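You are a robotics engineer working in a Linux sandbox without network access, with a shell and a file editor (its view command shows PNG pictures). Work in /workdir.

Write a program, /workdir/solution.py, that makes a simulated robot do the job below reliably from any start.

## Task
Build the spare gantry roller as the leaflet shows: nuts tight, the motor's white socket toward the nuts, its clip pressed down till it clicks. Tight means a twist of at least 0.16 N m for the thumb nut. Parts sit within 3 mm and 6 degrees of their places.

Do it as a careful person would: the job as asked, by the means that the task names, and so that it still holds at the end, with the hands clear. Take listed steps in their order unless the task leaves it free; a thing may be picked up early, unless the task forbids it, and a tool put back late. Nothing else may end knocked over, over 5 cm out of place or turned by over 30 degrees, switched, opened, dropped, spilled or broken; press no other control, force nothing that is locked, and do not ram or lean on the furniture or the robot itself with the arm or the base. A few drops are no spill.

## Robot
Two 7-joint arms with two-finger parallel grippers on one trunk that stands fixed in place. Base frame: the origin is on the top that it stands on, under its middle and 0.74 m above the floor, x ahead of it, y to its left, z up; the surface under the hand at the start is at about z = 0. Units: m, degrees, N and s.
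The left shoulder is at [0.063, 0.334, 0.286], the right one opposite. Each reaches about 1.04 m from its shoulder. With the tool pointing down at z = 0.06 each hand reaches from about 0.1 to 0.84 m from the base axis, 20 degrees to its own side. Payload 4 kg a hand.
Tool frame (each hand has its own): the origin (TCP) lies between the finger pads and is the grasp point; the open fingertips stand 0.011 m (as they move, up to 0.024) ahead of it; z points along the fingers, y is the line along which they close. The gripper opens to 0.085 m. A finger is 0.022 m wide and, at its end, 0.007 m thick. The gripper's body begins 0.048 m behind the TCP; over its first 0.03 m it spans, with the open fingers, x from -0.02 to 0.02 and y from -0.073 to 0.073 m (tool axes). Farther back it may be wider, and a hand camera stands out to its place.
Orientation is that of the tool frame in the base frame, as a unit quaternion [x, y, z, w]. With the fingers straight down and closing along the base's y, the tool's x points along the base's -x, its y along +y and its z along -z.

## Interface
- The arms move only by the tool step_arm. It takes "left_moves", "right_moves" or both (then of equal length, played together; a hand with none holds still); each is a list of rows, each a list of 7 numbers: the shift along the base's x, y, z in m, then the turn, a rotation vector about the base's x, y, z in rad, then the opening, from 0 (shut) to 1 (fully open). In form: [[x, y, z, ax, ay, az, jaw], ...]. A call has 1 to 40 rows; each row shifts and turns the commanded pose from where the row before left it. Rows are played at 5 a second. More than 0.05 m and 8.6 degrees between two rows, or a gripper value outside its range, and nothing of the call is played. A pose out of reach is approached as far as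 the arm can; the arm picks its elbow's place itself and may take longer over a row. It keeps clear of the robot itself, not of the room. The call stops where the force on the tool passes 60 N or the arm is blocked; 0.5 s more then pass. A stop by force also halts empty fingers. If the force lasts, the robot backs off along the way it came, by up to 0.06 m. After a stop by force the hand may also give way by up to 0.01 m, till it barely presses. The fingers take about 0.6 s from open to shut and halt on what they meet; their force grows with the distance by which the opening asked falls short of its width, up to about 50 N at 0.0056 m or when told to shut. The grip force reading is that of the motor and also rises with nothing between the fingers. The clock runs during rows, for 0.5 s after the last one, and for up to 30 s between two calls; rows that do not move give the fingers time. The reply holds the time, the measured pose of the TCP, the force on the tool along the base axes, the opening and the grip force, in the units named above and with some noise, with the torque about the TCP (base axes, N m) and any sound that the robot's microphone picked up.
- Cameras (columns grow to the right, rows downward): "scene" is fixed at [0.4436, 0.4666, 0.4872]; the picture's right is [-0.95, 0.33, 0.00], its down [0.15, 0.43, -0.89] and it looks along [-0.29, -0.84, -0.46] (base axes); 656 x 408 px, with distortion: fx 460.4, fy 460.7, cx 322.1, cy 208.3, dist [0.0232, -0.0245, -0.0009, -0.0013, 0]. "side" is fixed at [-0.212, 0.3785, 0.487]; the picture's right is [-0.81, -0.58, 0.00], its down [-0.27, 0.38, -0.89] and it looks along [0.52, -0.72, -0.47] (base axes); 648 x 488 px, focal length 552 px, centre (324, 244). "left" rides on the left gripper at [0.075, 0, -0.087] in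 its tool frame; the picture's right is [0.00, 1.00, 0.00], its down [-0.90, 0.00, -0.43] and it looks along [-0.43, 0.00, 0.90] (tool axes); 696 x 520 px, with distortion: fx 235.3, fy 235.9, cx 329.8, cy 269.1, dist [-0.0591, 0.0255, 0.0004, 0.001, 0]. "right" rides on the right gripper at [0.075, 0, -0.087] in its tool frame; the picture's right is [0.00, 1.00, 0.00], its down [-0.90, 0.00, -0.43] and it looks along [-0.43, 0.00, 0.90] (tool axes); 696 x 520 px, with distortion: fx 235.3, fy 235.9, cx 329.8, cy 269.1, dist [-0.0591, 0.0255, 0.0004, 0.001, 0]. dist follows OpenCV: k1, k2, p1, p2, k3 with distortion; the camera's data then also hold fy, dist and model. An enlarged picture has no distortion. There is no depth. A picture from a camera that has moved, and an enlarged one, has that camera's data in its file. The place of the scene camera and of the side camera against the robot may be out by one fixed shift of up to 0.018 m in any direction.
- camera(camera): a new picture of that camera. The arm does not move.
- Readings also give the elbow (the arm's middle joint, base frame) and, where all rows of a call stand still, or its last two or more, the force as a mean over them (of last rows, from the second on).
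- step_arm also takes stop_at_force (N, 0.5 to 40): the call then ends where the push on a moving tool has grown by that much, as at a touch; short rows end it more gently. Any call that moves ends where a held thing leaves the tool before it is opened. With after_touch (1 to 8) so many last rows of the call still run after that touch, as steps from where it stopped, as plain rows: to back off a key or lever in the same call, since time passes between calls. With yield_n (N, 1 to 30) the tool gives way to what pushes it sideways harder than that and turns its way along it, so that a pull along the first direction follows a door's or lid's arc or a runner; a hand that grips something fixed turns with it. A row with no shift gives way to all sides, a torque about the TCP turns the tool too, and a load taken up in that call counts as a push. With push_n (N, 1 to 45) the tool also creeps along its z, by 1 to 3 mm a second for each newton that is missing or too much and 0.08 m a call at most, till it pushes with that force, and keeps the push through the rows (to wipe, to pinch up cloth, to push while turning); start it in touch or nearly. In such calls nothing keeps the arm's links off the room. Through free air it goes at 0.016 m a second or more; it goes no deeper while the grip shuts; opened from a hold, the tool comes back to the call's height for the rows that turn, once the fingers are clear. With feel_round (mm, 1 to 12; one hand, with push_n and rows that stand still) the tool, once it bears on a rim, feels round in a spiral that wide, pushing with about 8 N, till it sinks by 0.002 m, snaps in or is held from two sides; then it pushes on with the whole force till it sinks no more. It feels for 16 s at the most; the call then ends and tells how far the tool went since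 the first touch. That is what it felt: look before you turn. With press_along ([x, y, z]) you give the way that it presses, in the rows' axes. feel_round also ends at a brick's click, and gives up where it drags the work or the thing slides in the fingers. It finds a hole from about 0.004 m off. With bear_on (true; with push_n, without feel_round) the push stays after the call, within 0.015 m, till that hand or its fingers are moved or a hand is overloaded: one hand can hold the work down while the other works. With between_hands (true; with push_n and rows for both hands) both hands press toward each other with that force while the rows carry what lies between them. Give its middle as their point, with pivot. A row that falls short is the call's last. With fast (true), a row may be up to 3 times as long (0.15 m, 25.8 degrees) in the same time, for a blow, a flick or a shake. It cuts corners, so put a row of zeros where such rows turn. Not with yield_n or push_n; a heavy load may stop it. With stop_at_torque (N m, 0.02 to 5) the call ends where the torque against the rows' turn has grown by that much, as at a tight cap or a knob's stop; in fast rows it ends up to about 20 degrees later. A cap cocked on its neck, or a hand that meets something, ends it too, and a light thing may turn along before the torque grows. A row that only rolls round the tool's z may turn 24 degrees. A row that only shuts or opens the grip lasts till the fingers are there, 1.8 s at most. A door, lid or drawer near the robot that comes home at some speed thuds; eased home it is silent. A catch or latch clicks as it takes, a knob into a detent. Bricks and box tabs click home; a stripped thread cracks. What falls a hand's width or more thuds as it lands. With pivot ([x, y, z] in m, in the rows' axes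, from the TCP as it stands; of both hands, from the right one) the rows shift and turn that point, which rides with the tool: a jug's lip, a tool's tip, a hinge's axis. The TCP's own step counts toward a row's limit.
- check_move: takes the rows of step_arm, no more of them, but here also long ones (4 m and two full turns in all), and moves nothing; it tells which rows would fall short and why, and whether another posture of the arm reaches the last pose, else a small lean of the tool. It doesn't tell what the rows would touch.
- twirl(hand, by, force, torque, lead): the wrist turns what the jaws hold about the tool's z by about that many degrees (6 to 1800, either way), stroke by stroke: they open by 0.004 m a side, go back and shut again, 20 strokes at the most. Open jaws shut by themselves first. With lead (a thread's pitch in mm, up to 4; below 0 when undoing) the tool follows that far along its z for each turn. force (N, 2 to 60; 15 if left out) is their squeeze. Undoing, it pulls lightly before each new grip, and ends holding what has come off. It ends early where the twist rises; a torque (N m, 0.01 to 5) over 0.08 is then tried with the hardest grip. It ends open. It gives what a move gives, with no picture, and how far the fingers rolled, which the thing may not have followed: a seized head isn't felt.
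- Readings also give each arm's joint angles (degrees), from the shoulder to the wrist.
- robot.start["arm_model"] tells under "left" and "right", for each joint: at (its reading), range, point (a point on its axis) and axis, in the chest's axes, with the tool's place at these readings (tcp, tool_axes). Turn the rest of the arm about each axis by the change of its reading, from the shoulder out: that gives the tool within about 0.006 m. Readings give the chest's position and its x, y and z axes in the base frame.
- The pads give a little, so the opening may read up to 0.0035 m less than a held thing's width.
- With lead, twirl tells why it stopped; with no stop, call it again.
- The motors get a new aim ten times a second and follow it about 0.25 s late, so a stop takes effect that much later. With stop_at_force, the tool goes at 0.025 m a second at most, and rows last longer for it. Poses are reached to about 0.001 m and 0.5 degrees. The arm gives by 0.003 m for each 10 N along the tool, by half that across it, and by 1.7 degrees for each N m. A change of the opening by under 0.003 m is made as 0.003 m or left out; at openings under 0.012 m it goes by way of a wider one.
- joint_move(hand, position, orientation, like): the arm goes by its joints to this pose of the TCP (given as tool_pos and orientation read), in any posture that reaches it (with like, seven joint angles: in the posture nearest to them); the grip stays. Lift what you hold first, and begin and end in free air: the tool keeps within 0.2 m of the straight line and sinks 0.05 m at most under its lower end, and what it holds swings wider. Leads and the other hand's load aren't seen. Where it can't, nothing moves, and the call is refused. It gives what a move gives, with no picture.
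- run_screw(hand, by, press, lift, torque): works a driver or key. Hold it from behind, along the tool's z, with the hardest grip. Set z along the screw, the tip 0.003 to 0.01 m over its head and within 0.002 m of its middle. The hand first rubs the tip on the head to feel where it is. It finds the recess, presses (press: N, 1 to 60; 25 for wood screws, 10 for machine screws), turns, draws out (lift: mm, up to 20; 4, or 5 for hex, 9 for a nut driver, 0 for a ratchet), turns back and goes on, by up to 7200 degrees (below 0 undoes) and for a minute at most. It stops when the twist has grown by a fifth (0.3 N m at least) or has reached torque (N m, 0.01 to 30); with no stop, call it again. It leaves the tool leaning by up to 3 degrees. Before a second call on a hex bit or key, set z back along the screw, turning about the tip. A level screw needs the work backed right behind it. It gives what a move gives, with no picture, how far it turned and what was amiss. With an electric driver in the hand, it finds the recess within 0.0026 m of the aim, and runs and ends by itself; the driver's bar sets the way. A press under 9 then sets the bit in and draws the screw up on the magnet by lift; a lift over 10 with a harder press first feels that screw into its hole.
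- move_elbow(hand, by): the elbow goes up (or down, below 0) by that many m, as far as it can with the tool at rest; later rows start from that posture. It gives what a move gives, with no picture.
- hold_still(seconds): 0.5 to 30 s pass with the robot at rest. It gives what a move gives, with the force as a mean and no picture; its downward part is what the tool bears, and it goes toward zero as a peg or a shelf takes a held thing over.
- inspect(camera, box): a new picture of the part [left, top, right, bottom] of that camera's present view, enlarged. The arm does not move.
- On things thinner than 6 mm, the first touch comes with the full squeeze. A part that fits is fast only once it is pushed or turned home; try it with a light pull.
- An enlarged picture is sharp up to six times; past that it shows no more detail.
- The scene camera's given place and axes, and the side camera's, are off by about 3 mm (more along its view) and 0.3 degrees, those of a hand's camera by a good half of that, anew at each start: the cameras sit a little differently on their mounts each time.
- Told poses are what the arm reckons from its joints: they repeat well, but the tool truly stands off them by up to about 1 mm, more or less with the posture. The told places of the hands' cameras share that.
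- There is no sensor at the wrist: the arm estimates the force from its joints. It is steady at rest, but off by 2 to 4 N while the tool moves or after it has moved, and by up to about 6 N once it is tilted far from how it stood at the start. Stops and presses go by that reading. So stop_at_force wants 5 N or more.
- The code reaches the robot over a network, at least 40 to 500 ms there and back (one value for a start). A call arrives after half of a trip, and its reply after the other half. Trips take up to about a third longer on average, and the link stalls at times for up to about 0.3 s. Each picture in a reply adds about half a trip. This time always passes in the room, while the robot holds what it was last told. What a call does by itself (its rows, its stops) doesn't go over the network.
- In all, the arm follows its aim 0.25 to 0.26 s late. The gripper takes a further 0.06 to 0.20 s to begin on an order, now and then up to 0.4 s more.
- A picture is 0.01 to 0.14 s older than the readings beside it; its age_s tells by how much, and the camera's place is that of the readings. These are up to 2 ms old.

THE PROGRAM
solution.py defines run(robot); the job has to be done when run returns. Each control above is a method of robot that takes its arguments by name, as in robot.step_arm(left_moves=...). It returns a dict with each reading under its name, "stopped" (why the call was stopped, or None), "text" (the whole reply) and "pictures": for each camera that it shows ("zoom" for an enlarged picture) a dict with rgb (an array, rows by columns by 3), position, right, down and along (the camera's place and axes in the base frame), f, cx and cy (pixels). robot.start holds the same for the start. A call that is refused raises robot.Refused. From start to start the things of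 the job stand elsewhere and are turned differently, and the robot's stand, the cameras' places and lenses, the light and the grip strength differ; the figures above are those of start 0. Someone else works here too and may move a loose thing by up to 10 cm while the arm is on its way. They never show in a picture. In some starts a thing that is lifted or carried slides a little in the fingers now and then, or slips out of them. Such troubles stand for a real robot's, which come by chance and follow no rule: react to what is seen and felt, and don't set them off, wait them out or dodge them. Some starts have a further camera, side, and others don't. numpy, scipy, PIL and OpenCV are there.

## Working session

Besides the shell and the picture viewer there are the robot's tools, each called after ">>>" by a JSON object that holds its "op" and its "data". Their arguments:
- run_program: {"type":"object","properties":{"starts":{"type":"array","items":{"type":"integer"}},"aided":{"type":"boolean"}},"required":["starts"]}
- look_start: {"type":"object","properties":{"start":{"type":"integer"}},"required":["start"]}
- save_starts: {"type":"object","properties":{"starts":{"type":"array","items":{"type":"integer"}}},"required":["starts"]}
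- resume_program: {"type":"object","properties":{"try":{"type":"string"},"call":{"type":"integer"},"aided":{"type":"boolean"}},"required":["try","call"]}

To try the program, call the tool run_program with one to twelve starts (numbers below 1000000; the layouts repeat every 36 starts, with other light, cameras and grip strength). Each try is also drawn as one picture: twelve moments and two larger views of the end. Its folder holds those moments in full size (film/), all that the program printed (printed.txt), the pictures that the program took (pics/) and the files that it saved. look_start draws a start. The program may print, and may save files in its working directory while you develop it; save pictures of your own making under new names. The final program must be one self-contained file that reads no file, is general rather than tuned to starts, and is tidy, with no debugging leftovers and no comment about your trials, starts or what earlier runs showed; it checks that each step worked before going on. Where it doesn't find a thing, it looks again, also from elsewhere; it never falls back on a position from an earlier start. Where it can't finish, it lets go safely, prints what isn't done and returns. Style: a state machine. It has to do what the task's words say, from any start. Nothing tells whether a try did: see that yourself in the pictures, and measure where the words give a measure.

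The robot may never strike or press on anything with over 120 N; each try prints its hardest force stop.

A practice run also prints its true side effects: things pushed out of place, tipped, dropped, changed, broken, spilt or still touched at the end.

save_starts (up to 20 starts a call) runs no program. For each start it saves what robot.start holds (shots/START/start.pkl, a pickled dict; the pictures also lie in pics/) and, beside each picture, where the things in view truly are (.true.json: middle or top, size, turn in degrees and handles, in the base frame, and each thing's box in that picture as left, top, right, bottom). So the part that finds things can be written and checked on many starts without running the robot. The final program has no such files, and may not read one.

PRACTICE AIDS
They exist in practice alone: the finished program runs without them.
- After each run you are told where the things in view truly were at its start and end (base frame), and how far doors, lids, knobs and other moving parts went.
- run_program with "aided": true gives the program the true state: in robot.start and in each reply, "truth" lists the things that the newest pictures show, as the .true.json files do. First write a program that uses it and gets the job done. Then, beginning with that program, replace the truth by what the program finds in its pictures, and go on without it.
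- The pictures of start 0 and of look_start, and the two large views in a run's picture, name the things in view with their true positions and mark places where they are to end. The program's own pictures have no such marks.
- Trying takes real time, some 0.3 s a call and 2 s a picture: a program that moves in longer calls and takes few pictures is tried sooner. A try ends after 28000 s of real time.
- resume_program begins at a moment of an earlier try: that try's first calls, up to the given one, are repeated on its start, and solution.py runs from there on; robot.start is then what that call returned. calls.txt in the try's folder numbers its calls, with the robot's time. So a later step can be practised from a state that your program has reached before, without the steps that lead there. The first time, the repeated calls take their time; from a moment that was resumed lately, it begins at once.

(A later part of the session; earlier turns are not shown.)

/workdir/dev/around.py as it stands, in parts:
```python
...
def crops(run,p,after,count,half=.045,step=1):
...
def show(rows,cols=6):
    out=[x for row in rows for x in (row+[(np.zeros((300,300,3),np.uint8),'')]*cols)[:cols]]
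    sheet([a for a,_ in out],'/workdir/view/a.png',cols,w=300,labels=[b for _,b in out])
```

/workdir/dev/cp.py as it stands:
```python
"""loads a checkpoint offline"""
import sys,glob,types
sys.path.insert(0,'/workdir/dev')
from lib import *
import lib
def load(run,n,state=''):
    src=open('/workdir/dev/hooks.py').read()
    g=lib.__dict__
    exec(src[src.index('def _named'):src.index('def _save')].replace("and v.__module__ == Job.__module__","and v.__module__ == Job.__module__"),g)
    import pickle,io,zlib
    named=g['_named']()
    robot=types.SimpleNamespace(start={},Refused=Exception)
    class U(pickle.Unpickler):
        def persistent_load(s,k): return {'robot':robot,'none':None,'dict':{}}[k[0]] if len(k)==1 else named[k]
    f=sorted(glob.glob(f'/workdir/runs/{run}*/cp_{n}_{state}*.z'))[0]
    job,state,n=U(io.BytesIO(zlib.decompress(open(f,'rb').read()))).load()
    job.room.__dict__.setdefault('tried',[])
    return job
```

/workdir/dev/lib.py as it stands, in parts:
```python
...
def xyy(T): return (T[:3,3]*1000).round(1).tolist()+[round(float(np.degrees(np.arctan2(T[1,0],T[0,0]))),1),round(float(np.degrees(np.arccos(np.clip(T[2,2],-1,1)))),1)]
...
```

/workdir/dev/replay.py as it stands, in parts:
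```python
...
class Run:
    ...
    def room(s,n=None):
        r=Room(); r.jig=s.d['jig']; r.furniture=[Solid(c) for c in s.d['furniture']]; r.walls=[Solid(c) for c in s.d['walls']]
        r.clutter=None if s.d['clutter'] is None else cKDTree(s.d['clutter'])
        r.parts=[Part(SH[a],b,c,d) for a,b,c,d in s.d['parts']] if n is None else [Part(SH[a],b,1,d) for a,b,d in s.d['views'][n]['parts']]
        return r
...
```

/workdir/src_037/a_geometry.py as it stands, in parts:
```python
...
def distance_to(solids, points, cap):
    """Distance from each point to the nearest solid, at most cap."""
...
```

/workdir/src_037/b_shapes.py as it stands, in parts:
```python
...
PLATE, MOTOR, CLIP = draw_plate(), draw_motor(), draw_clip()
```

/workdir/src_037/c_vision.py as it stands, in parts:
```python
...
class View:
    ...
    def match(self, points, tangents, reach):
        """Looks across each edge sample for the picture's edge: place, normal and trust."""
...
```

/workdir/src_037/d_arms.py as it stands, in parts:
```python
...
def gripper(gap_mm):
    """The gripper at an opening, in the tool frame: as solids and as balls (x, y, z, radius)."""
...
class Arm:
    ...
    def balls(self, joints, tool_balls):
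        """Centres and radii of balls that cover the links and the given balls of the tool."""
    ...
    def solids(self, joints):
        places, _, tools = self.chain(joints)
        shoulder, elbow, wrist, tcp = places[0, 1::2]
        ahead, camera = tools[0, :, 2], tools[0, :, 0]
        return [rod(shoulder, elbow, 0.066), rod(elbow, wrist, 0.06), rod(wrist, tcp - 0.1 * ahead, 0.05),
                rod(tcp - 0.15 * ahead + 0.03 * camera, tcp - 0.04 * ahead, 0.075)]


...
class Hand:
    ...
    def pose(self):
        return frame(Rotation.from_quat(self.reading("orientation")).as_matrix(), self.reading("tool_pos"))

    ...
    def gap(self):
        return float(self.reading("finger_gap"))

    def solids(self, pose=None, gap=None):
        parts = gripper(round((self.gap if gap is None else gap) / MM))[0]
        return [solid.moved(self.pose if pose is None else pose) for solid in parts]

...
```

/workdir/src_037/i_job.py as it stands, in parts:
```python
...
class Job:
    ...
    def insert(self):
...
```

```bash
cd /workdir; f=runs/037_start214/log.txt; n=$(grep -n "plan motor" $f | head -1 | cut -d: -f1); tail -n +$n $f | grep -v " inspect \| camera \|^== " | sed 's/ r[0-9]* cpu[0-9.]* / /; s/  */ /g' | cut -c1-200 | head -60; grep -m1 "^parts" $f | cut -c1-700
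```

```text
plan motor [106.4, -172.6, 27.9, 129.2, 0.3] left pitch 0 cost 28.2 pick 0.1 place 0.1 [ 84. 35. -0. 89. -0. 56. -34.] [ 53. 27. -0. 98. 0. 54. 127.] 
#410 t889.8 joint_move right -> [ 542. -213. 523.1] F[-0.5, 0.3, 0.0] gap35.1 gf0 q[ 45 -15 33 107 -13 25 -98] off2
#411 t892.3 joint_move left -> [674.2 741.5 456.8] F[-0.2, 0.5, -0.5] gap85.3 gf0 q[-52 38 -38 44 19 63 122] off1
#412 t894.1 joint_move left -> [563.6 706.7 350.2] F[0.2, 0.6, 0.3] gap85.3 gf0 q[-46 31 -23 62 21 69 144] off0
#413 t897.5 joint_move left -> [576.7 93.9 410.9] F[-0.1, 0.1, -1.1] gap85.3 gf0 q[ -3 19 -42 77 21 62 110] off1
#414 t899.5 joint_move left -> [280.1 -29.6 199.4] F[-0.3, -1.2, 0.6] gap85.3 gf0 q[ 25 30 -49 99 25 62 115] off1
#415 t900.6 hold_still 
#417 t907.2 joint_move left -> [280.2 -29.5 199.7] F[0.0, -2.3, 0.5] gap85.3 gf0 q[ 26 29 -47 99 24 62 1] off1
#418 t908.3 hold_still 
#420 t915.0 joint_move left -> [280.3 -29.7 199.5] F[0.3, 0.1, -1.5] gap85.3 gf0 q[ 27 29 -45 100 23 61 -113] off3
#421 t916.0 hold_still 
mount [ 0.7 1.3 -1.8 -0. -0. -0. ] jig [280.5, -29.4, -0.0, -0.1, 0.0]
#423 t917.6 step_arm left 2rows d[0. 0. 0.] jaw62.0 -> [280.2 -29.7 199.5] F[0.3, 0.1, -1.5] gap62.4 gf0 q[ 27 29 -45 100 23 61 -113]
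#424 t922.4 joint_move left -> [ 106.6 -171.9 145.4] F[0.9, -0.9, 0.0] gap62.4 gf0 q[ 84 35 -1 88 0 57 -34] off1
locate motor [99.8, -174.3, 28.0, 135.1, 0.2] [-6.6 -1.7 0.1 0. 0. 5.8] sup0.09 col0.02 seen1.00
TROUBLE in approach : the motor is not where it was
#426 t925.0 step_arm left 2rows d[0. 0. 0.] jaw85.3 -> [ 106.6 -172. 145.6] F[0.9, -0.7, -0.1] gap85.3 gf0 q[ 84 35 -1 88 0 57 -34]
#427 t926.5 joint_move left -> [ 80.5 -149.3 250.3] F[1.3, -0.8, -0.7] gap85.3 gf0 q[ 87 26 0 84 0 70 -43] off0
#430 t933.4 joint_move left -> [ 180.5 -149. 250. ] F[-0.1, 0.0, 1.6] gap85.3 gf0 q[ 76 28 1 81 0 72 -30] off1
#434 t941.0 joint_move left -> [ 180.1 -149.7 330.6] F[0.5, 0.4, 0.5] gap85.3 gf0 q[ 76 26 0 69 0 85 -31] off0
#437 t952.4 joint_move left -> [ 80.4 -149.1 330.3] F[-0.6, 0.2, -1.9] gap85.3 gf0 q[ 87 23 0 72 0 84 -87] off0
#442 t966.5 joint_move right -> [ 514.9 -436.6 807.5] F[-0.9, -1.4, -1.0] gap35.1 gf0 q[ 47 -32 43 94 -19 10 -96] off2
#443 t969.2 joint_move left -> [ 280.1 -248.8 329.4] F[-0.2, 0.0, -1.5] gap85.3 gf0 q[ 69 48 2 28 -2 103 -69] off2
#449 t986.3 joint_move left -> [180.4 251. 329.8] F[-1.1, -1.9, -0.2] gap85.3 gf0 q[ 33 -24 0 119 0 84 13] off1
parts clip 373,-223,10/90 0.87; motor 53,-119,22/90 0.44; motor 269,-243,47/179 0.43; motor 257,-394,50/178 0.44
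TROUBLE in choose : no way to take the motor
#453 t999.1 joint_move left -> [ 279.5 -249.5 250.1] F[1.4, -2.7, 0.1] gap85.3 gf0 q[ 69 47 -1 46 1 87 -24] off1
#456 t1003.9 step_arm right 2rows d[0. 0. 0.] jaw85.3 -> [ 515.2 -437. 808.5] F[-0.9, -1.1, -0.4] gap85.3 gf0 q[ 47 -32 43 94 -19 11 -96]
#457 t1006.4 joint_move left -> [622.8 24.8 646.5] F[0.1, -1.0, 1.1] gap85.3 gf0 q[ 47 27 17 26 17 85 -24] off1
#458 t1009.8 joint_move right -> [ 280. -348.7 249.8] F[1.8, 0.4, 1.2] gap85.3 gf0 q[ -5 -8 0 125 0 63 -84] off0
#462 t1014.7 joint_move right -> [ 280. -349.2 330.2] F[1.2, 0.3, -1.3] gap85.3 gf0 q[ -5 -12 0 113 0 79 -84] off0
#467 t1024.1 joint_move right -> [ 280.1 -349.6 329.9] F[-0.2, -0.4, -0.3] gap85.3 gf0 q[ -66 -18 -42 112 -12 82 -153] off1
parts clip 373,-223,10/90 0.87; motor 53,-119,22/90 0.44; motor 299,-253,20/90 0.51
TROUBLE in choose : no way to take the motor
#472 t1038.7 joint_move right -> [ 279.9 -249.2 249.8] F[1.1, -0.4, 1.0] gap85.3 gf0 q[ -38 -8 -50 122 -7 64 -144] off1
#475 t1045.5 joint_move right -> [ 280.5 -149.4 250.5] F[0.4, -0.4, -0.2] gap85.3 gf0 q[-30 9 -76 115 10 63 -95] off4
#479 t1054.9 joint_move right -> [ 380.7 -249.5 329.8] F[-0.3, 1.1, -0.2] gap85.3 gf0 q[ -46 12 -71 98 11 79 -117] off0
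#484 t1064.7 joint_move right -> [ 380.5 -349.4 329.9] F[1.5, 0.2, -0.8] gap85.3 gf0 q[-67 10 -72 99 9 78 -97] off5
#490 t1074.3 joint_move left -> [448.9 68.2 966.6] F[-1.4, -1.2, -0.6] gap85.3 gf0 q[ 53 3 11 24 15 68 -25] off2
#491 t1077.1 joint_move right -> [180. 51.2 329.9] F[1.8, -0.5, 0.3] gap85.3 gf0 q[ -67 -21 -118 87 -18 84 -95] off0
#496 t1093.3 joint_move right -> [ 280.1 -349.5 329.5] F[1.2, 1.2, 0.8] gap85.3 gf0 q[-43 -14 -28 112 -6 80 -73] off1
parts clip 373,-223,10/90 0.87; motor 53,-119,22/90 0.44
TROUBLE in choose : no way to take the motor
#502 t1108.0 joint_move right -> [ 80.5 -49.2 250.2] F[1.8, -1.1, 0.1] gap85.3 gf0 q[ 16 8 -76 116 9 63 -95] off4
#505 t1115.0 joint_move right -> [ 80.2 -148.9 250.1] F[1.2, 0.0, 0.7] gap85.3 gf0 q[ 80 -14 -3 129 -1 65 -82] off4
#510 t1125.4 joint_move right -> [180.6 -49.5 329.5] F[-0.2, 0.0, 0.1] gap85.3 gf0 q[ 68 0 1 103 0 78 -112] off1
#514 t1135.7 joint_move right -> [ 180.4 -249.4 330.1] F[0.9, 0.4, 0.1] gap85.3 gf0 q[ 36 -24 1 119 0 84 -79] off2
#520 t1152.3 joint_move right -> [180.6 151.4 329.9] F[1.6, -0.1, -0.3] gap85.3 gf0 q[ 76 26 0 68 0 86 -76] off1
#524 t1161.1 joint_move right -> [ 279.3 -449.5 330. ] F[2.0, 0.0, 0.2] gap85.3 gf0 q[ 18 -12 38 110 7 79 -117] off2
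#528 t1168.0 joint_move right -> [ 440.7 -232.9 363.4] F[1.5, 0.5, -0.1] gap85.3 gf0 q[ 37 10 24 85 0 84 -106] off2
#529 t1171.3 joint_move right -> [280.7 250.3 329.8] F[1.3, -1.1, 1.3] gap85.3 gf0 q[ 69 49 0 27 0 104 -69] off0
parts clip 373,-223,10/90 0.87; motor 41,-109,47/180 0.40
plan motor [41.0, -109.3, 47.0, -44.8, 180.0] left pitch 135 cost 163.3 pick 0.7 place 0.1 [ 76. 59. -0. 65. -22. 96. -26.] [ 3. 38. 2. 118. -36. 64. -18.] ASIDE [280.7, 150.6, 48.0, 45.0, 180.0]
#534 t1185.1 step_arm left 2rows d[0. 0. 0.] jaw62.0 -> [449. 70.2 967.3] F[0.5, -0.2, -0.8] gap62.4 gf0 q[ 52 3 11 24 15 68 -25]
#535 t1189.5 joint_move right -> [ 241.9 -282.8 938. ] F[-0.9, 0.0, 0.5] gap85.3 gf0 q[ 50 -17 4 16 16 103 -68] off4
#536 t1192.1 joint_move left -> [ 388.6 -159.2 682.1] F[-0.5, -1.6, -2.0] gap62.4 gf0 q[ 60 18 1 30 7 86 -23] off3
#537 t1195.4 joint_move left -> [ 52.5 -120.8 110.2] F[0.4, -1.7, -2.3] gap62.4 gf0 q[ 76 59 -2 64 -21 96 -27] off1
locate motor [41.1, -107.3, 50.5, -45.7, 169.0] [ 0.2 2. 3.5 -7.7 -7.8 -0.9] sup0.51 col0.97 seen1.00
TROUBLE in approach : the motor is not where it was
#539 t1197.9 step_arm left 2rows d[0. 0. 0.] jaw85.3 -> [ 52.5 -120.8 110.5] F[0.4, -1.7, -2.3] gap85.3 gf0 q[ 75 59 -2 64 -21 96 -27]
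parts clip 373,-223,10/90 0.87; wheel 391,78,6/0 0.73; spacer 408,-26,4/0 0.68; plate 291,-245,21/0 0.94; wheel 116,171,8/0 0.81; idler 137,-72,6/0 0.74; spacer 116,-24,4/0 0.62; nut 237,-471,9/0 0.77; motor 106,-172,27/0 0.77; nut 72,-240,9/0 0.74; nut 130,-407,9/0 0.77; idler 376,228,5/0 0.80; spacer 384,321,4/0 0.77; spacer 274,340,4/0 0.70; spacer 458,281,4/0 0.80; wheel 326,241,6/0 0.76; spacer 37,257,4/0 0.62
```

```bash
cd /workdir; f=runs/037_start191/log.txt; n=$(grep -n "plan motor" $f | head -1 | cut -d: -f1); tail -n +$n $f | grep -v " inspect \| camera \|^== " | sed 's/ r[0-9]* cpu[0-9.]* / /; s/  */ /g' | cut -c1-200 | head -40
```

```text
plan motor [389.2, -263.0, 28.1, 97.7, 0.2] right pitch 0 cost 9.9 pick 0.1 place 0.1 [ 11. 17. -0. 120. 0. 43. -94.] [ 48. 22. -0. 107. 0. 51. 132.] 
#424 t1065.5 step_arm right 2rows d[0. 0. 0.] jaw62.0 -> [228.3 -30.3 150.1] F[-2.2, 0.0, 0.5] gap61.6 gf0 q[ 72 18 14 119 -6 44 -100]
#425 t1069.3 joint_move right -> [ 389.9 -262.7 146.2] F[-1.7, 1.0, 1.8] gap61.6 gf0 q[ 11 17 0 120 0 43 -94] off0
locate motor [389.5, -262.7, 28.6, 97.7, 0.2] [0.2 0.3 0.5 0. 0. 0. ] sup0.86 col1.00 seen1.00
#427 t1074.3 step_arm right {'stop_at_force': 8} 17rows d[ 0.3 0.3 -74.5] jaw62.0 -> [ 390.1 -262.7 71.1] F[-0.1, -1.5, 2.8] gap61.6 gf0 q[ 12 27 0 125 0 28 -94]
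#428 t1076.5 step_arm right 2rows d[0. 0. 0.] jaw0.0 -> [ 390. -262.7 71.4] F[-0.2, -1.1, 2.6] gap41.9 gf34 q[ 12 27 0 125 0 28 -94]
#429 t1078.8 step_arm right 7rows d[ 0. -0. 90.] jaw0.0 -> [ 389.6 -263.3 161.5] F[-1.5, 1.2, -3.6] gap41.9 gf33 q[ 12 16 1 119 0 46 -93]
#430 t1084.5 joint_move right -> [ 388.3 -185.2 164.3] F[-1.2, 1.3, 0.8] gap0.0 gf26 q[ 24 18 1 115 0 48 -18] off150 | heard: thud STOP:stopped (right hand): the held thing left the tool; the commande
TROUBLE in bring : the right arm was stopped: stopped (right hand): the held thing left the tool; the commanded pose is now the measured one
#431 t1086.5 step_arm right 2rows d[0. 0. 0.] jaw62.0 -> [ 388. -185.5 165. ] F[-0.9, 1.2, 0.7] gap61.9 gf0 q[ 24 18 1 115 0 48 -18]
#432 t1088.8 step_arm right 2rows d[0. 0. 0.] jaw85.3 -> [ 388. -185.5 164.9] F[-0.9, 1.2, 0.7] gap84.8 gf0 q[ 24 18 1 115 0 48 -18]
#433 t1090.7 joint_move right -> [ 379.7 -250.8 250.3] F[-0.8, 2.4, 0.9] gap84.8 gf0 q[ 18 7 4 110 0 63 -13] off4
#436 t1097.4 joint_move right -> [ 379.8 -149.8 249.8] F[-1.5, -0.7, 0.7] gap84.8 gf0 q[ 28 12 -1 104 0 64 -30] off1
#441 t1110.2 joint_move right -> [ 379.7 -150.4 330.8] F[-2.5, 1.8, -0.5] gap84.8 gf0 q[ 28 8 -2 93 0 78 -29] off2
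#446 t1126.5 joint_move right -> [ 279.2 -349.9 329.9] F[-0.8, 1.1, -0.9] gap84.8 gf0 q[ -5 -12 0 113 0 80 -84] off0
#452 t1140.7 joint_move right -> [179.5 149.6 330. ] F[0.1, 0.4, 1.7] gap84.8 gf0 q[ 75 25 -1 69 1 85 -122] off1
#457 t1156.2 joint_move right -> [ 479.3 -351.3 329.8] F[-0.8, 1.4, 0.7] gap84.8 gf0 q[ 35 20 55 86 -17 83 -160] off2
parts clip 353,-417,10/90 0.87; motor 394,-122,22/90 0.45; motor 264,-235,22/89 0.43
TROUBLE in choose : no way to take the motor
#460 t1165.5 joint_move right -> [ 379.9 -150.5 249.9] F[-1.1, 0.0, -0.6] gap84.8 gf0 q[ 64 13 43 106 -10 65 -152] off1
#463 t1173.1 joint_move right -> [380. -49.5 249.8] F[-1.8, -0.8, 1.1] gap84.8 gf0 q[ 77 24 52 96 -20 70 -156] off1
#468 t1186.6 joint_move right -> [ 379.4 -150.9 329.9] F[-0.4, 0.8, -0.3] gap84.8 gf0 q[ 69 9 48 95 -7 79 -155] off2
#473 t1201.8 joint_move right -> [179.7 49.2 329.6] F[-0.1, -0.3, 1.9] gap84.8 gf0 q[ 72 12 0 88 0 80 -118] off0
#478 t1217.5 joint_move right -> [ 279.5 -351.1 330.1] F[-0.5, 3.8, 1.1] gap84.8 gf0 q[ 28 -15 25 113 6 80 -94] off3
#483 t1226.9 joint_move right -> [ 279. -350.8 430.3] F[-1.1, 0.1, -3.2] gap84.8 gf0 q[ 29 -15 24 95 6 98 -95] off0
#484 t1233.8 joint_move right -> [279.5 250. 329.9] F[0.3, 1.2, 1.0] gap84.8 gf0 q[ 68 49 -3 28 2 104 20] off3
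parts clip 353,-417,10/90 0.87; motor 264,-235,22/89 0.43
plan motor [264.4, -235.6, 22.1, -92.2, 89.9] right pitch 45 cost 49.2 pick 10.8 place 11.3 [ 10. 42. 0. 102. -9. 80. -8.] [-33. 41. -64. 135. 138. -9. -67.] 
#488 t1240.2 step_arm right 2rows d[0. 0. 0.] jaw66.0 -> [279.5 250.1 330. ] F[0.3, 0.9, 0.9] gap66.1 gf0 q[ 68 49 -3 28 2 104 20]
#489 t1242.7 joint_move left -> [423.6 480.8 391.3] F[1.6, -3.4, 2.4] gap85.1 gf0 q[-79 52 -83 67 4 103 157] off0
#490 t1247.0 joint_move right -> [ 299.7 -237.3 122.7] F[-0.3, 1.8, 2.0] gap66.1 gf0 q[ 10 42 0 102 -9 80 -7] off0
locate motor [263.6, -229.9, 20.7, -91.8, 89.9] [-0.9 5.6 -1.4 -0.1 0.1 0.4] sup0.28 col0.87 seen1.00
TROUBLE in approach : the motor is not where it was
#492 t1250.7 step_arm right 2rows d[0. 0. 0.] jaw85.3 -> [ 299.8 -237. 122.7] F[-0.3, 1.8, 2.0] gap84.8 gf0 q[ 10 42 0 102 -9 80 -7]
#493 t1254.6 joint_move right -> [ 279.5 -250.3 249.8] F[1.6, 0.8, -1.0] gap84.8 gf0 q[ 21 -6 1 124 0 63 -65] off1
#496 t1262.3 joint_move right -> [ 279.8 -150.3 250. ] F[-1.1, -1.4, -0.4] gap84.8 gf0 q[ 29 1 -10 117 0 62 -84] off10
#501 t1273.8 joint_move right -> [ 279.7 -250.8 330.2] F[0.4, 1.6, -0.1] gap84.8 gf0 q[ 20 -10 0 111 0 79 -65] off0
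#506 t1290.5 joint_move right -> [ 279.9 -250.5 330.2] F[-0.1, 0.6, -0.1] gap84.8 gf0 q[ 19 -10 0 111 0 79 25] off1
#512 t1308.2 joint_move right -> [279.3 150. 329.4] F[1.3, -1.9, -0.2] gap84.8 gf0 q[64 31 -2 61 1 89 69] off3
#517 t1324.0 joint_move right -> [ 379.3 -450.3 330.2] F[0.3, 0.6, 0.0] gap84.8 gf0 q[-14 4 7 98 -1 78 157] off7
```

```bash
cd /workdir; cat dev/around.py; cat dev/pics.py
```

```text
"""crops around a place from the later pictures of a run"""
from replay import *
def crops(run,p,after,count,half=.045,step=1):
    r=Run(run); p=np.array(p)*MM; out=[]
    for n in sorted(r.files):
        if n>after and r.d['views'][n]['zoom']:
            v=r.view(n)
            if (p-v.eye)@v.pose[:3,2]>0 and not hidden(p[None],v.eye,v.blockers)[0] and v.inside(v.project(p[None]),60)[0]:
                u=v.project(p[None])[0].astype(int); k=int(half/v.pixel_size(p))
                im=cv2.copyMakeBorder(v.rgb,k,k,k,k,cv2.BORDER_CONSTANT)[u[1]:u[1]+2*k,u[0]:u[0]+2*k]
                out.append((cv2.resize(im,(300,300)),'%s #%d'%(run[9:],n)))
                if len(out)==count*step: break
    return out[::step]
def show(rows,cols=6):
    out=[x for row in rows for x in (row+[(np.zeros((300,300,3),np.uint8),'')]*cols)[:cols]]
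    sheet([a for a,_ in out],'/workdir/view/a.png',cols,w=300,labels=[b for _,b in out])
"""pics.py RUN name.. : sheet of saved pictures by file number"""
import sys,glob,cv2,numpy as np
d=sorted(glob.glob('/workdir/runs/'+sys.argv[1]+'*'))[0]; ims=[]
for n in sys.argv[2:]:
    f=glob.glob(d+'/pics/%03d_*.png'%int(n))[0]; im=cv2.resize(cv2.imread(f),(620,463)); cv2.putText(im,f.split('/')[-1],(4,20),0,.7,(0,255,255),2); ims.append(im)
c=min(3,len(ims)); ims+=[ims[0]*0]*(-len(ims)%c)
cv2.imwrite('/workdir/view/a.png',np.vstack([np.hstack(ims[i:i+c]) for i in range(0,len(ims),c)]))
```

```bash
cd /workdir/dev; cat > /tmp/a.py <<'E'
import sys; sys.path.insert(0,'/workdir/dev')
from around import *
show([crops('037_start191',(397,-114,25),430,6,.07,2),crops('037_start214',(28,-94,20),424,6,.07,2)])
E
python /tmp/a.py; cat replay.py
```

```text
from lib import *
import json, os
SH={s.name:s for s in (JIG,BOARD,BASE,LEAFLET,*STOCK)}
class Run:
    def __init__(s,name):
        s.dir=sorted(glob.glob(f'/workdir/runs/{name}*'))[0]; s.d=pickle.load(open(s.dir+'/dump.pkl','rb')); s.start=int(s.dir.split('start')[-1].split('_')[0])
        files=[f for f in sorted(glob.glob(s.dir+'/pics/*.png'),key=lambda f:int(os.path.basename(f).split('_')[0])) if not os.path.basename(f).startswith('000')]
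        s.files=dict(zip(sorted(s.d['views']),files[-len(s.d['views']):]))
    def view(s,n):
        m=s.d['views'][n]; f=s.files[n]; p=json.load(open(f[:-4]+'.json')); p['rgb']=cv2.imread(f)[...,::-1].copy()
        v=View(p,m['bench'],[x.moved(m['tool']) for x in gripper(round(m['gap']/MM))[0]]+[Solid(c) for c in m['blockers']]); v.meta=m; v.number=n
        if 'mount' in m: v.pose=v.pose@m['mount']; m['camera']=CAMERA@m['mount']
        else: v.pose=m['pose']
        return v
    def room(s,n=None):
        r=Room(); r.jig=s.d['jig']; r.furniture=[Solid(c) for c in s.d['furniture']]; r.walls=[Solid(c) for c in s.d['walls']]
        r.clutter=None if s.d['clutter'] is None else cKDTree(s.d['clutter'])
        r.parts=[Part(SH[a],b,c,d) for a,b,c,d in s.d['parts']] if n is None else [Part(SH[a],b,1,d) for a,b,d in s.d['views'][n]['parts']]
        return r
    def last_fit(s,n): 
        f=[f for f in s.d['fits'] if n in f[0]]; return f[-1] if f else None
    def show(s,ns,out='view/a.png',cols=4,w=490):
        ims=[]
        for n in ns:
            f=s.last_fit(n); ims.append(over(s.view(n),[(SH[f[1]],f[3])] if f else []))
        sheet(ims,out,cols,w=w,labels=list(ns))
if __name__=='__main__':
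    r=Run(sys.argv[1]); ns=[int(a) for a in sys.argv[2:]] or sorted(r.files); r.show(ns,cols=min(len(ns),3 if len(ns)<10 else 5),w=660 if len(ns)<10 else 396)
```

View /workdir/view/a.png

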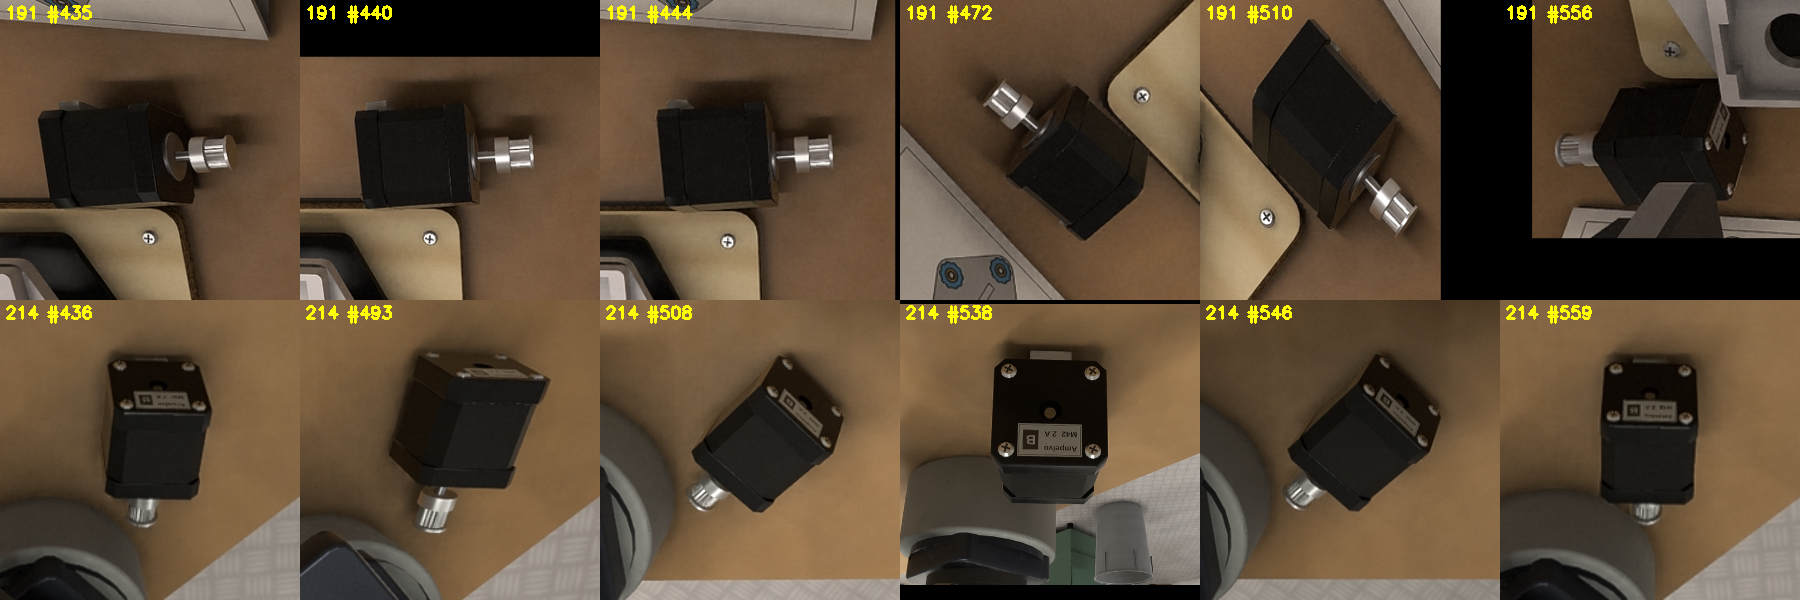

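```bash
cd /workdir/dev; cat > /tmp/a.py <<'E'
import sys; sys.path.insert(0,'/workdir/dev')
from around import *
a=crops('037_start214',(108,-173,25),24,30,.1,1)
print([b for _,b in a])
show([a[:6],a[6:12]])
E
python /tmp/a.py; cd ..; ls runs/037_start214/film; grep -E "^plan|TROUBLE|heard" runs/037_start214/log.txt | cut -c1-130 | head -24
```

```text
['214 #425', '214 #429', '214 #432', '214 #436', '214 #439', '214 #471', '214 #478', '214 #488', '214 #493', '214 #504', '214 #507', '214 #508', '214 #518', '214 #542', '214 #545', '214 #546', '214 #549', '214 #559', '214 #579', '214 #609', '214 #617', '214 #634', '214 #639', '214 #666', '214 #672', '214 #690', '214 #702', '214 #708', '214 #721', '214 #727']
00_0s.png
01_66s.png
02_105s.png
03_172s.png
04_249s.png
05_412s.png
06_581s.png
07_848s.png
08_1004s.png
09_1251s.png
10_1467s.png
11_1783s.png
plan idler [376.1, 228.6, 5.7, -0.2, 0.1] right pitch 0 cost 8.4 pick 0.1 place 3.9 [60. 56. -0. 55. -0. 69. 75.] [ 52.  28.  -0. 
plan idler [137.2, -72.7, 6.9, -0.5, 0.2] right pitch -15 cost 12.3 pick 0.4 place 3.6 [ 68.  24.   2. 123.  -9.  46. -15.] [ 51. 
plan spacer [408.6, -26.1, 4.9, 0.3, 0.1] right pitch 0 cost 8.3 pick 0.1 place 6.9 [ 41.  35.  -0. 100.   0.  45.  19.] [ 57.  28
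plan spacer [116.6, -24.1, 4.7, 0.2, 0.1] right pitch -15 cost 17.7 pick 3.7 place 6.9 [ 72.  27.   3. 119. -15.  47. -28.] [ 46. 
plan spacer [458.2, 281.7, 4.6, -0.3, 0.0] right pitch 15 cost 16.8 pick 0.1 place 6.9 [ 60.  59.  -1.  49.   9.  59. -34.] [  62.
plan wheel [391.2, 78.0, 6.7, 1.6, 0.1] right pitch 0 cost 4.6 pick 0.5 place 1.4 [  51.   41.   -0.   87.    0.   52. -139.] [  5
plan wheel [116.8, 171.5, 8.0, -2.0, 0.1] right pitch 0 cost 3.9 pick 0.1 place 1.4 [  83.   39.   -0.   91.   -0.   50. -145.] [ 
plan wheel [326.8, 241.8, 6.5, 3.7, 0.1] right pitch 0 cost 6.2 pick 0.1 place 1.4 [  65.   54.   -0.   59.    0.   67. -136.] [  
plan spacer [274.9, 340.3, 4.5, 0.4, 0.1] right pitch 0 cost 20.0 pick 0.1 place 13.5 [  72.   68.    0.   27.    0.   84. -132.] 
plan spacer [384.5, 321.7, 4.5, -0.2, 0.1] right pitch -15 cost 23.3 pick 0.1 place 13.5 [  60.   59.    1.   51.   -9.   58. -146
plan spacer [37.7, 257.6, 4.8, -0.2, 0.0] right pitch -30 cost 31.2 pick 4.8 place 13.5 [ 88.  38.   8. 104. -62.  26. -89.] [ 36.
TROUBLE in approach : no clear route for the right arm
plan spacer [37.7, 257.6, 4.8, -0.2, 0.0] right pitch -45 cost 35.4 pick 3.7 place 13.5 [  72.   40.   -6.  116. -112.   28.  -30.
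plan plate [291.5, -245.9, 21.7, 19.5, 0.1] right pitch -15 cost 7.9 pick 0.1 place 0.1 [ 20.  20.  -0. 124.   0.  50.  -0.] [ 45.
plan nut [237.8, -471.5, 9.1, 13.4, 0.1] right pitch -15 cost 32.1 pick 1.9 place 0.1 [-40.  21.   1. 129.  -2.  44.  -4.] [ 22.  
plan nut [440.6, -109.5, 9.0, 135.0, 0.0] right pitch 0 cost 5.2 pick 0.1 place 3.5 [ 30.  32.  -0. 104.   0.  44. -45.] [ 57.  26
plan nut [130.5, -407.1, 9.5, 15.0, 0.2] right pitch 45 cost 43.8 pick 3.4 place 0.1 [   2.   40.   38.  131.   -8.   59. -150.] [
plan nut [440.6, -109.5, 9.0, 90.0, 0.0] right pitch 0 cost 6.9 pick 0.1 place 1.0 [ 30.  32.  -0. 104.   0.  44. -60.] [ 49.  19.
plan nut [72.0, -240.3, 9.3, 42.3, 0.2] right pitch 45 cost 51.0 pick 9.1 place 0.6 [  -5.  -63. -101.  137.  -28.   63. -101.] [ 
plan nut [279.8, 149.9, 9.0, 180.0, 0.0] right pitch 0 cost 4.7 pick 0.1 place 1.0 [ 65.  41.  -0.  85.   0.  54. -80.] [ 60.  20.
plan motor [106.4, -172.6, 27.9, 129.2, 0.3] left pitch 0 cost 28.2 pick 0.1 place 0.1 [ 84.  35.  -0.  89.  -0.  56. -34.] [ 53. 
TROUBLE in approach : the motor is not where it was
TROUBLE in choose : no way to take the motor
TROUBLE in choose : no way to take the motor
```

View /workdir/runs/037_start214/film.png

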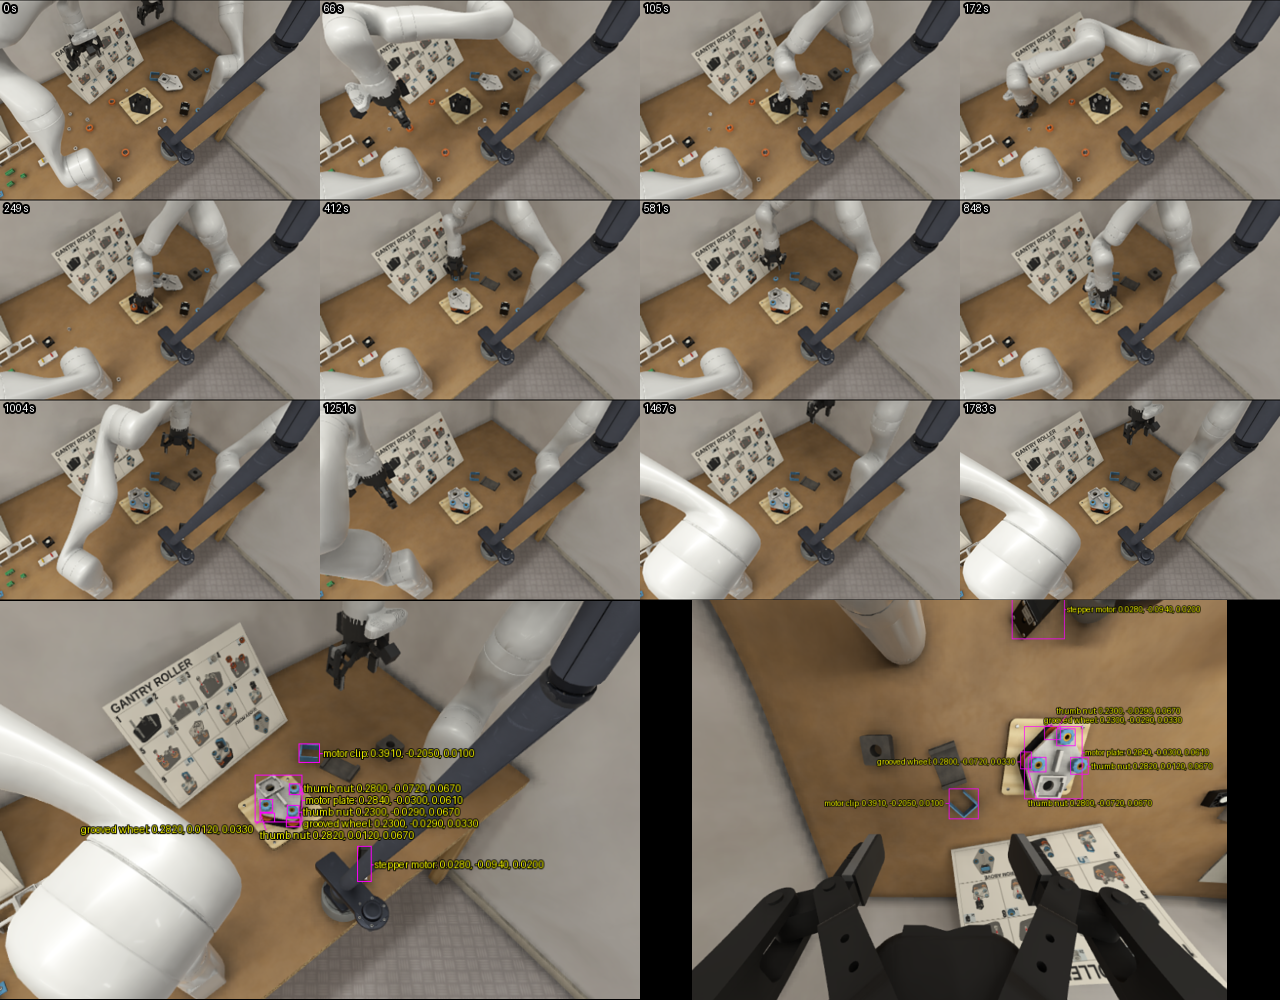

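```bash
cd /workdir; f=runs/037_start214/log.txt; n=$(grep -n "plan nut \[72.0" $f | head -1 | cut -d: -f1); tail -n +$((n-3)) $f | grep -v "^== " | sed 's/ r[0-9]* cpu[0-9.]* / /; s/  */ /g' | cut -c1-220 | head -24; ls runs/037_start214 | grep -E "cp_(29|30|31|32)[0-9]_"
```

```text
#315 t699.4 inspect right
on_seat nut True [-0.9 -0. -0.6 -0. 0.1 0.4] [0.89 0.53 1. ]
plan nut [72.0, -240.3, 9.3, 42.3, 0.2] right pitch 45 cost 51.0 pick 9.1 place 0.6 [ -5. -63. -101. 137. -28. 63. -101.] [ 89. 46. -2. 99. 61. 56. -137.] ASIDE [279.8, 149.9, 9.0, 180.0, 0.0]
#316 t707.9 step_arm right 2rows d[0. 0. 0.] jaw40.0 -> [279.6 -73.1 150.1] F[1.8, 0.6, -0.4] gap40.3 gf0 q[ 58 17 10 120 -4 44 -111]
#317 t713.5 joint_move right -> [ 62.9 -235.1 103.6] F[0.2, 1.3, -0.2] gap40.3 gf0 q[ -4 -65 -100 137 -29 64 -99] off2
#318 t713.5 inspect right
locate nut [72.6, -239.7, 9.1, 42.3, 0.3] [ 0.5 0.6 -0.1 0.1 0.1 -0. ] sup0.91 col1.00 seen1.00
#319 t717.6 step_arm right {'stop_at_force': 8} 17rows d[ 0.5 0.6 -75.1] jaw40.0 -> [ 63.9 -234.3 28.7] F[1.1, 1.0, 0.7] gap40.3 gf0 q[ -9 -74 -112 137 -43 57 -96]
#320 t719.0 step_arm right 2rows d[0. 0. 0.] jaw0.0 -> [ 63.9 -234.3 28.8] F[1.0, 1.0, 0.9] gap28.3 gf45 q[ -9 -74 -112 137 -43 57 -96] T[0.01, 0.21, -0.16]
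#321 t721.2 step_arm right 8rows d[ 0.1 -0.1 90. ] jaw0.0 -> [ 63.8 -234.8 118.5] F[0.9, -0.2, -2.8] gap28.3 gf45 q[ -3 -64 -97 136 -26 66 -99] T[-0.02, -0.15, -0.1]
REFUSED joint_move was refused: it found no way there; nothing moved [0.2695066783999517, 0.14994401706703328, 0.20335477087662646] [ 88. 36. -5. 96. 55. 65. -124.]
#322 t724.6 joint_move right -> [106.6 -56.8 321.8] F[-0.5, -1.1, 0.3] gap28.3 gf45 q[ 44 -13 -51 116 16 66 -113] off2
#323 t728.0 joint_move right -> [269.7 150.5 203.4] F[-0.1, -1.2, 0.4] gap28.3 gf45 q[ 88 36 -5 95 54 65 -123] off0
#324 t729.4 joint_move right -> [269.9 150.3 103. ] F[-0.3, 0.0, 0.8] gap28.3 gf45 q[ 90 46 -2 100 61 56 -136] off1
#325 t729.4 inspect right
held nut [ 0.3 0.2 0.7 -0.7 0.3 -0.7] sup0.91 col1.00 seen0.94
#326 t734.5 step_arm right {'stop_at_force': 6} 20rows d[ -0.6 -0.1 -75.7] jaw0.0 -> [269.2 150.2 28.2] F[0.5, -0.6, 3.5] gap28.3 gf46 q[ 92 54 1 100 66 49 -147] T[0.14, 0.13, -0.02]
inserted [ 0.3 0.4 -0.5 -0.1 -0.2 0. ] entry 5.0
#327 t735.9 step_arm right 2rows d[0. 0. 0.] jaw40.0 -> [269.1 149.5 27.7] F[0.5, -0.1, 0.3] gap40.3 gf0 q[ 92 54 1 100 66 49 -147]
#328 t738.0 step_arm right 8rows d[ 0. 0. 95.7] jaw40.0 -> [269. 149.6 123. ] F[0.0, -0.2, -0.7] gap40.3 gf0 q[ 90 43 -1 100 60 56 -135]
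plan nut [279.8, 149.9, 9.0, 180.0, 0.0] right pitch 0 cost 4.7 pick 0.1 place 1.0 [ 65. 41. -0. 85. 0. 54. -80.] [ 60. 20. -0. 120. 0. 40. -45.] 
#329 t742.1 joint_move right -> [279.8 150.4 110.7] F[0.9, -0.5, -0.6] gap40.3 gf0 q[ 65 41 0 85 0 54 -80] off0
#330 t742.1 inspect right
locate nut [280.0, 150.0, 8.4, -180.0, 0.1] [ 0.2 0.1 -0.6 0. 0.1 0. ] sup0.90 col0.96 seen1.00
cp_303_tighten.z
cp_315_choose.z
cp_324_aim.z
cp_328_choose.z
```

```bash
cd /workdir; cat > /tmp/a.py <<'E'
import sys; sys.path.insert(0,'/workdir/dev')
from cp import *
import re
job=load('037_start214',315,'choose')
m=[p for p in job.room.parts if p.shape is MOTOR][0]; print(xyy(m.pose) if 'xyy' in dir() else m.pose[:3,3])
prev={}
for l in open('/workdir/runs/037_start214/log.txt'):
    g=re.match(r'#(\d+) t([\d.]+) .* (joint_move|step_arm) (left|right) .*gap([\d.]+) gf\d+ q\[([^\]]*)\]',l)
    if not g: continue
    n=int(g[1]); h=job.hands[g[4]=='right']; q=np.array(g[6].split(),float)
    if g[4] in prev and 230<n<426:
        qs=np.linspace(prev[g[4]],q,40); balls=gripper(round(float(g[5])))[1]
        c,r=h.arm.balls(qs,balls)
        d=distance_to(m.solids(),c.reshape(-1,3),.2).reshape(c.shape[:2])-r
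        i=np.unravel_index(d.argmin(),d.shape)
        if d.min()<.04: print(n,g[2],g[3],g[4],'min %.1f'%(d.min()*1e3),'at step',i[0],'ball',i[1],(c[i]*1e3).round(),r[i[1]], (balls[i[1]-11]*1e3).round() if i[1]>=11 else '')
    prev[g[4]]=q
E
python /tmp/a.py; ls runs/037_start214/pics | head -5 | tr '\n' ' '
```

```text
[106.4, -172.6, 27.9, 129.2, 0.3]
317 713.5 joint_move right min 18.2 at step 37 ball 175 [  74. -192.   94.] 0.0 [-11. -27.  22.   0.]
319 717.6 step_arm right min 0.9 at step 39 ball 254 [  84. -183.   67.] 0.002 [ 16. -54. -35.   2.]
320 719.0 step_arm right min 0.8 at step 0 ball 270 [  78. -175.   78.] 0.002 [ 18. -58. -50.   2.]
321 721.2 step_arm right min 0.8 at step 0 ball 270 [  78. -175.   78.] 0.002 [ 18. -58. -50.   2.]
322 724.6 joint_move right min 26.9 at step 0 ball 202 [  81. -217.   99.] 0.0 [-11. -26.  16.   0.]
000_left.json 000_left.png 000_right.json 000_right.png 000_scene.json 
```

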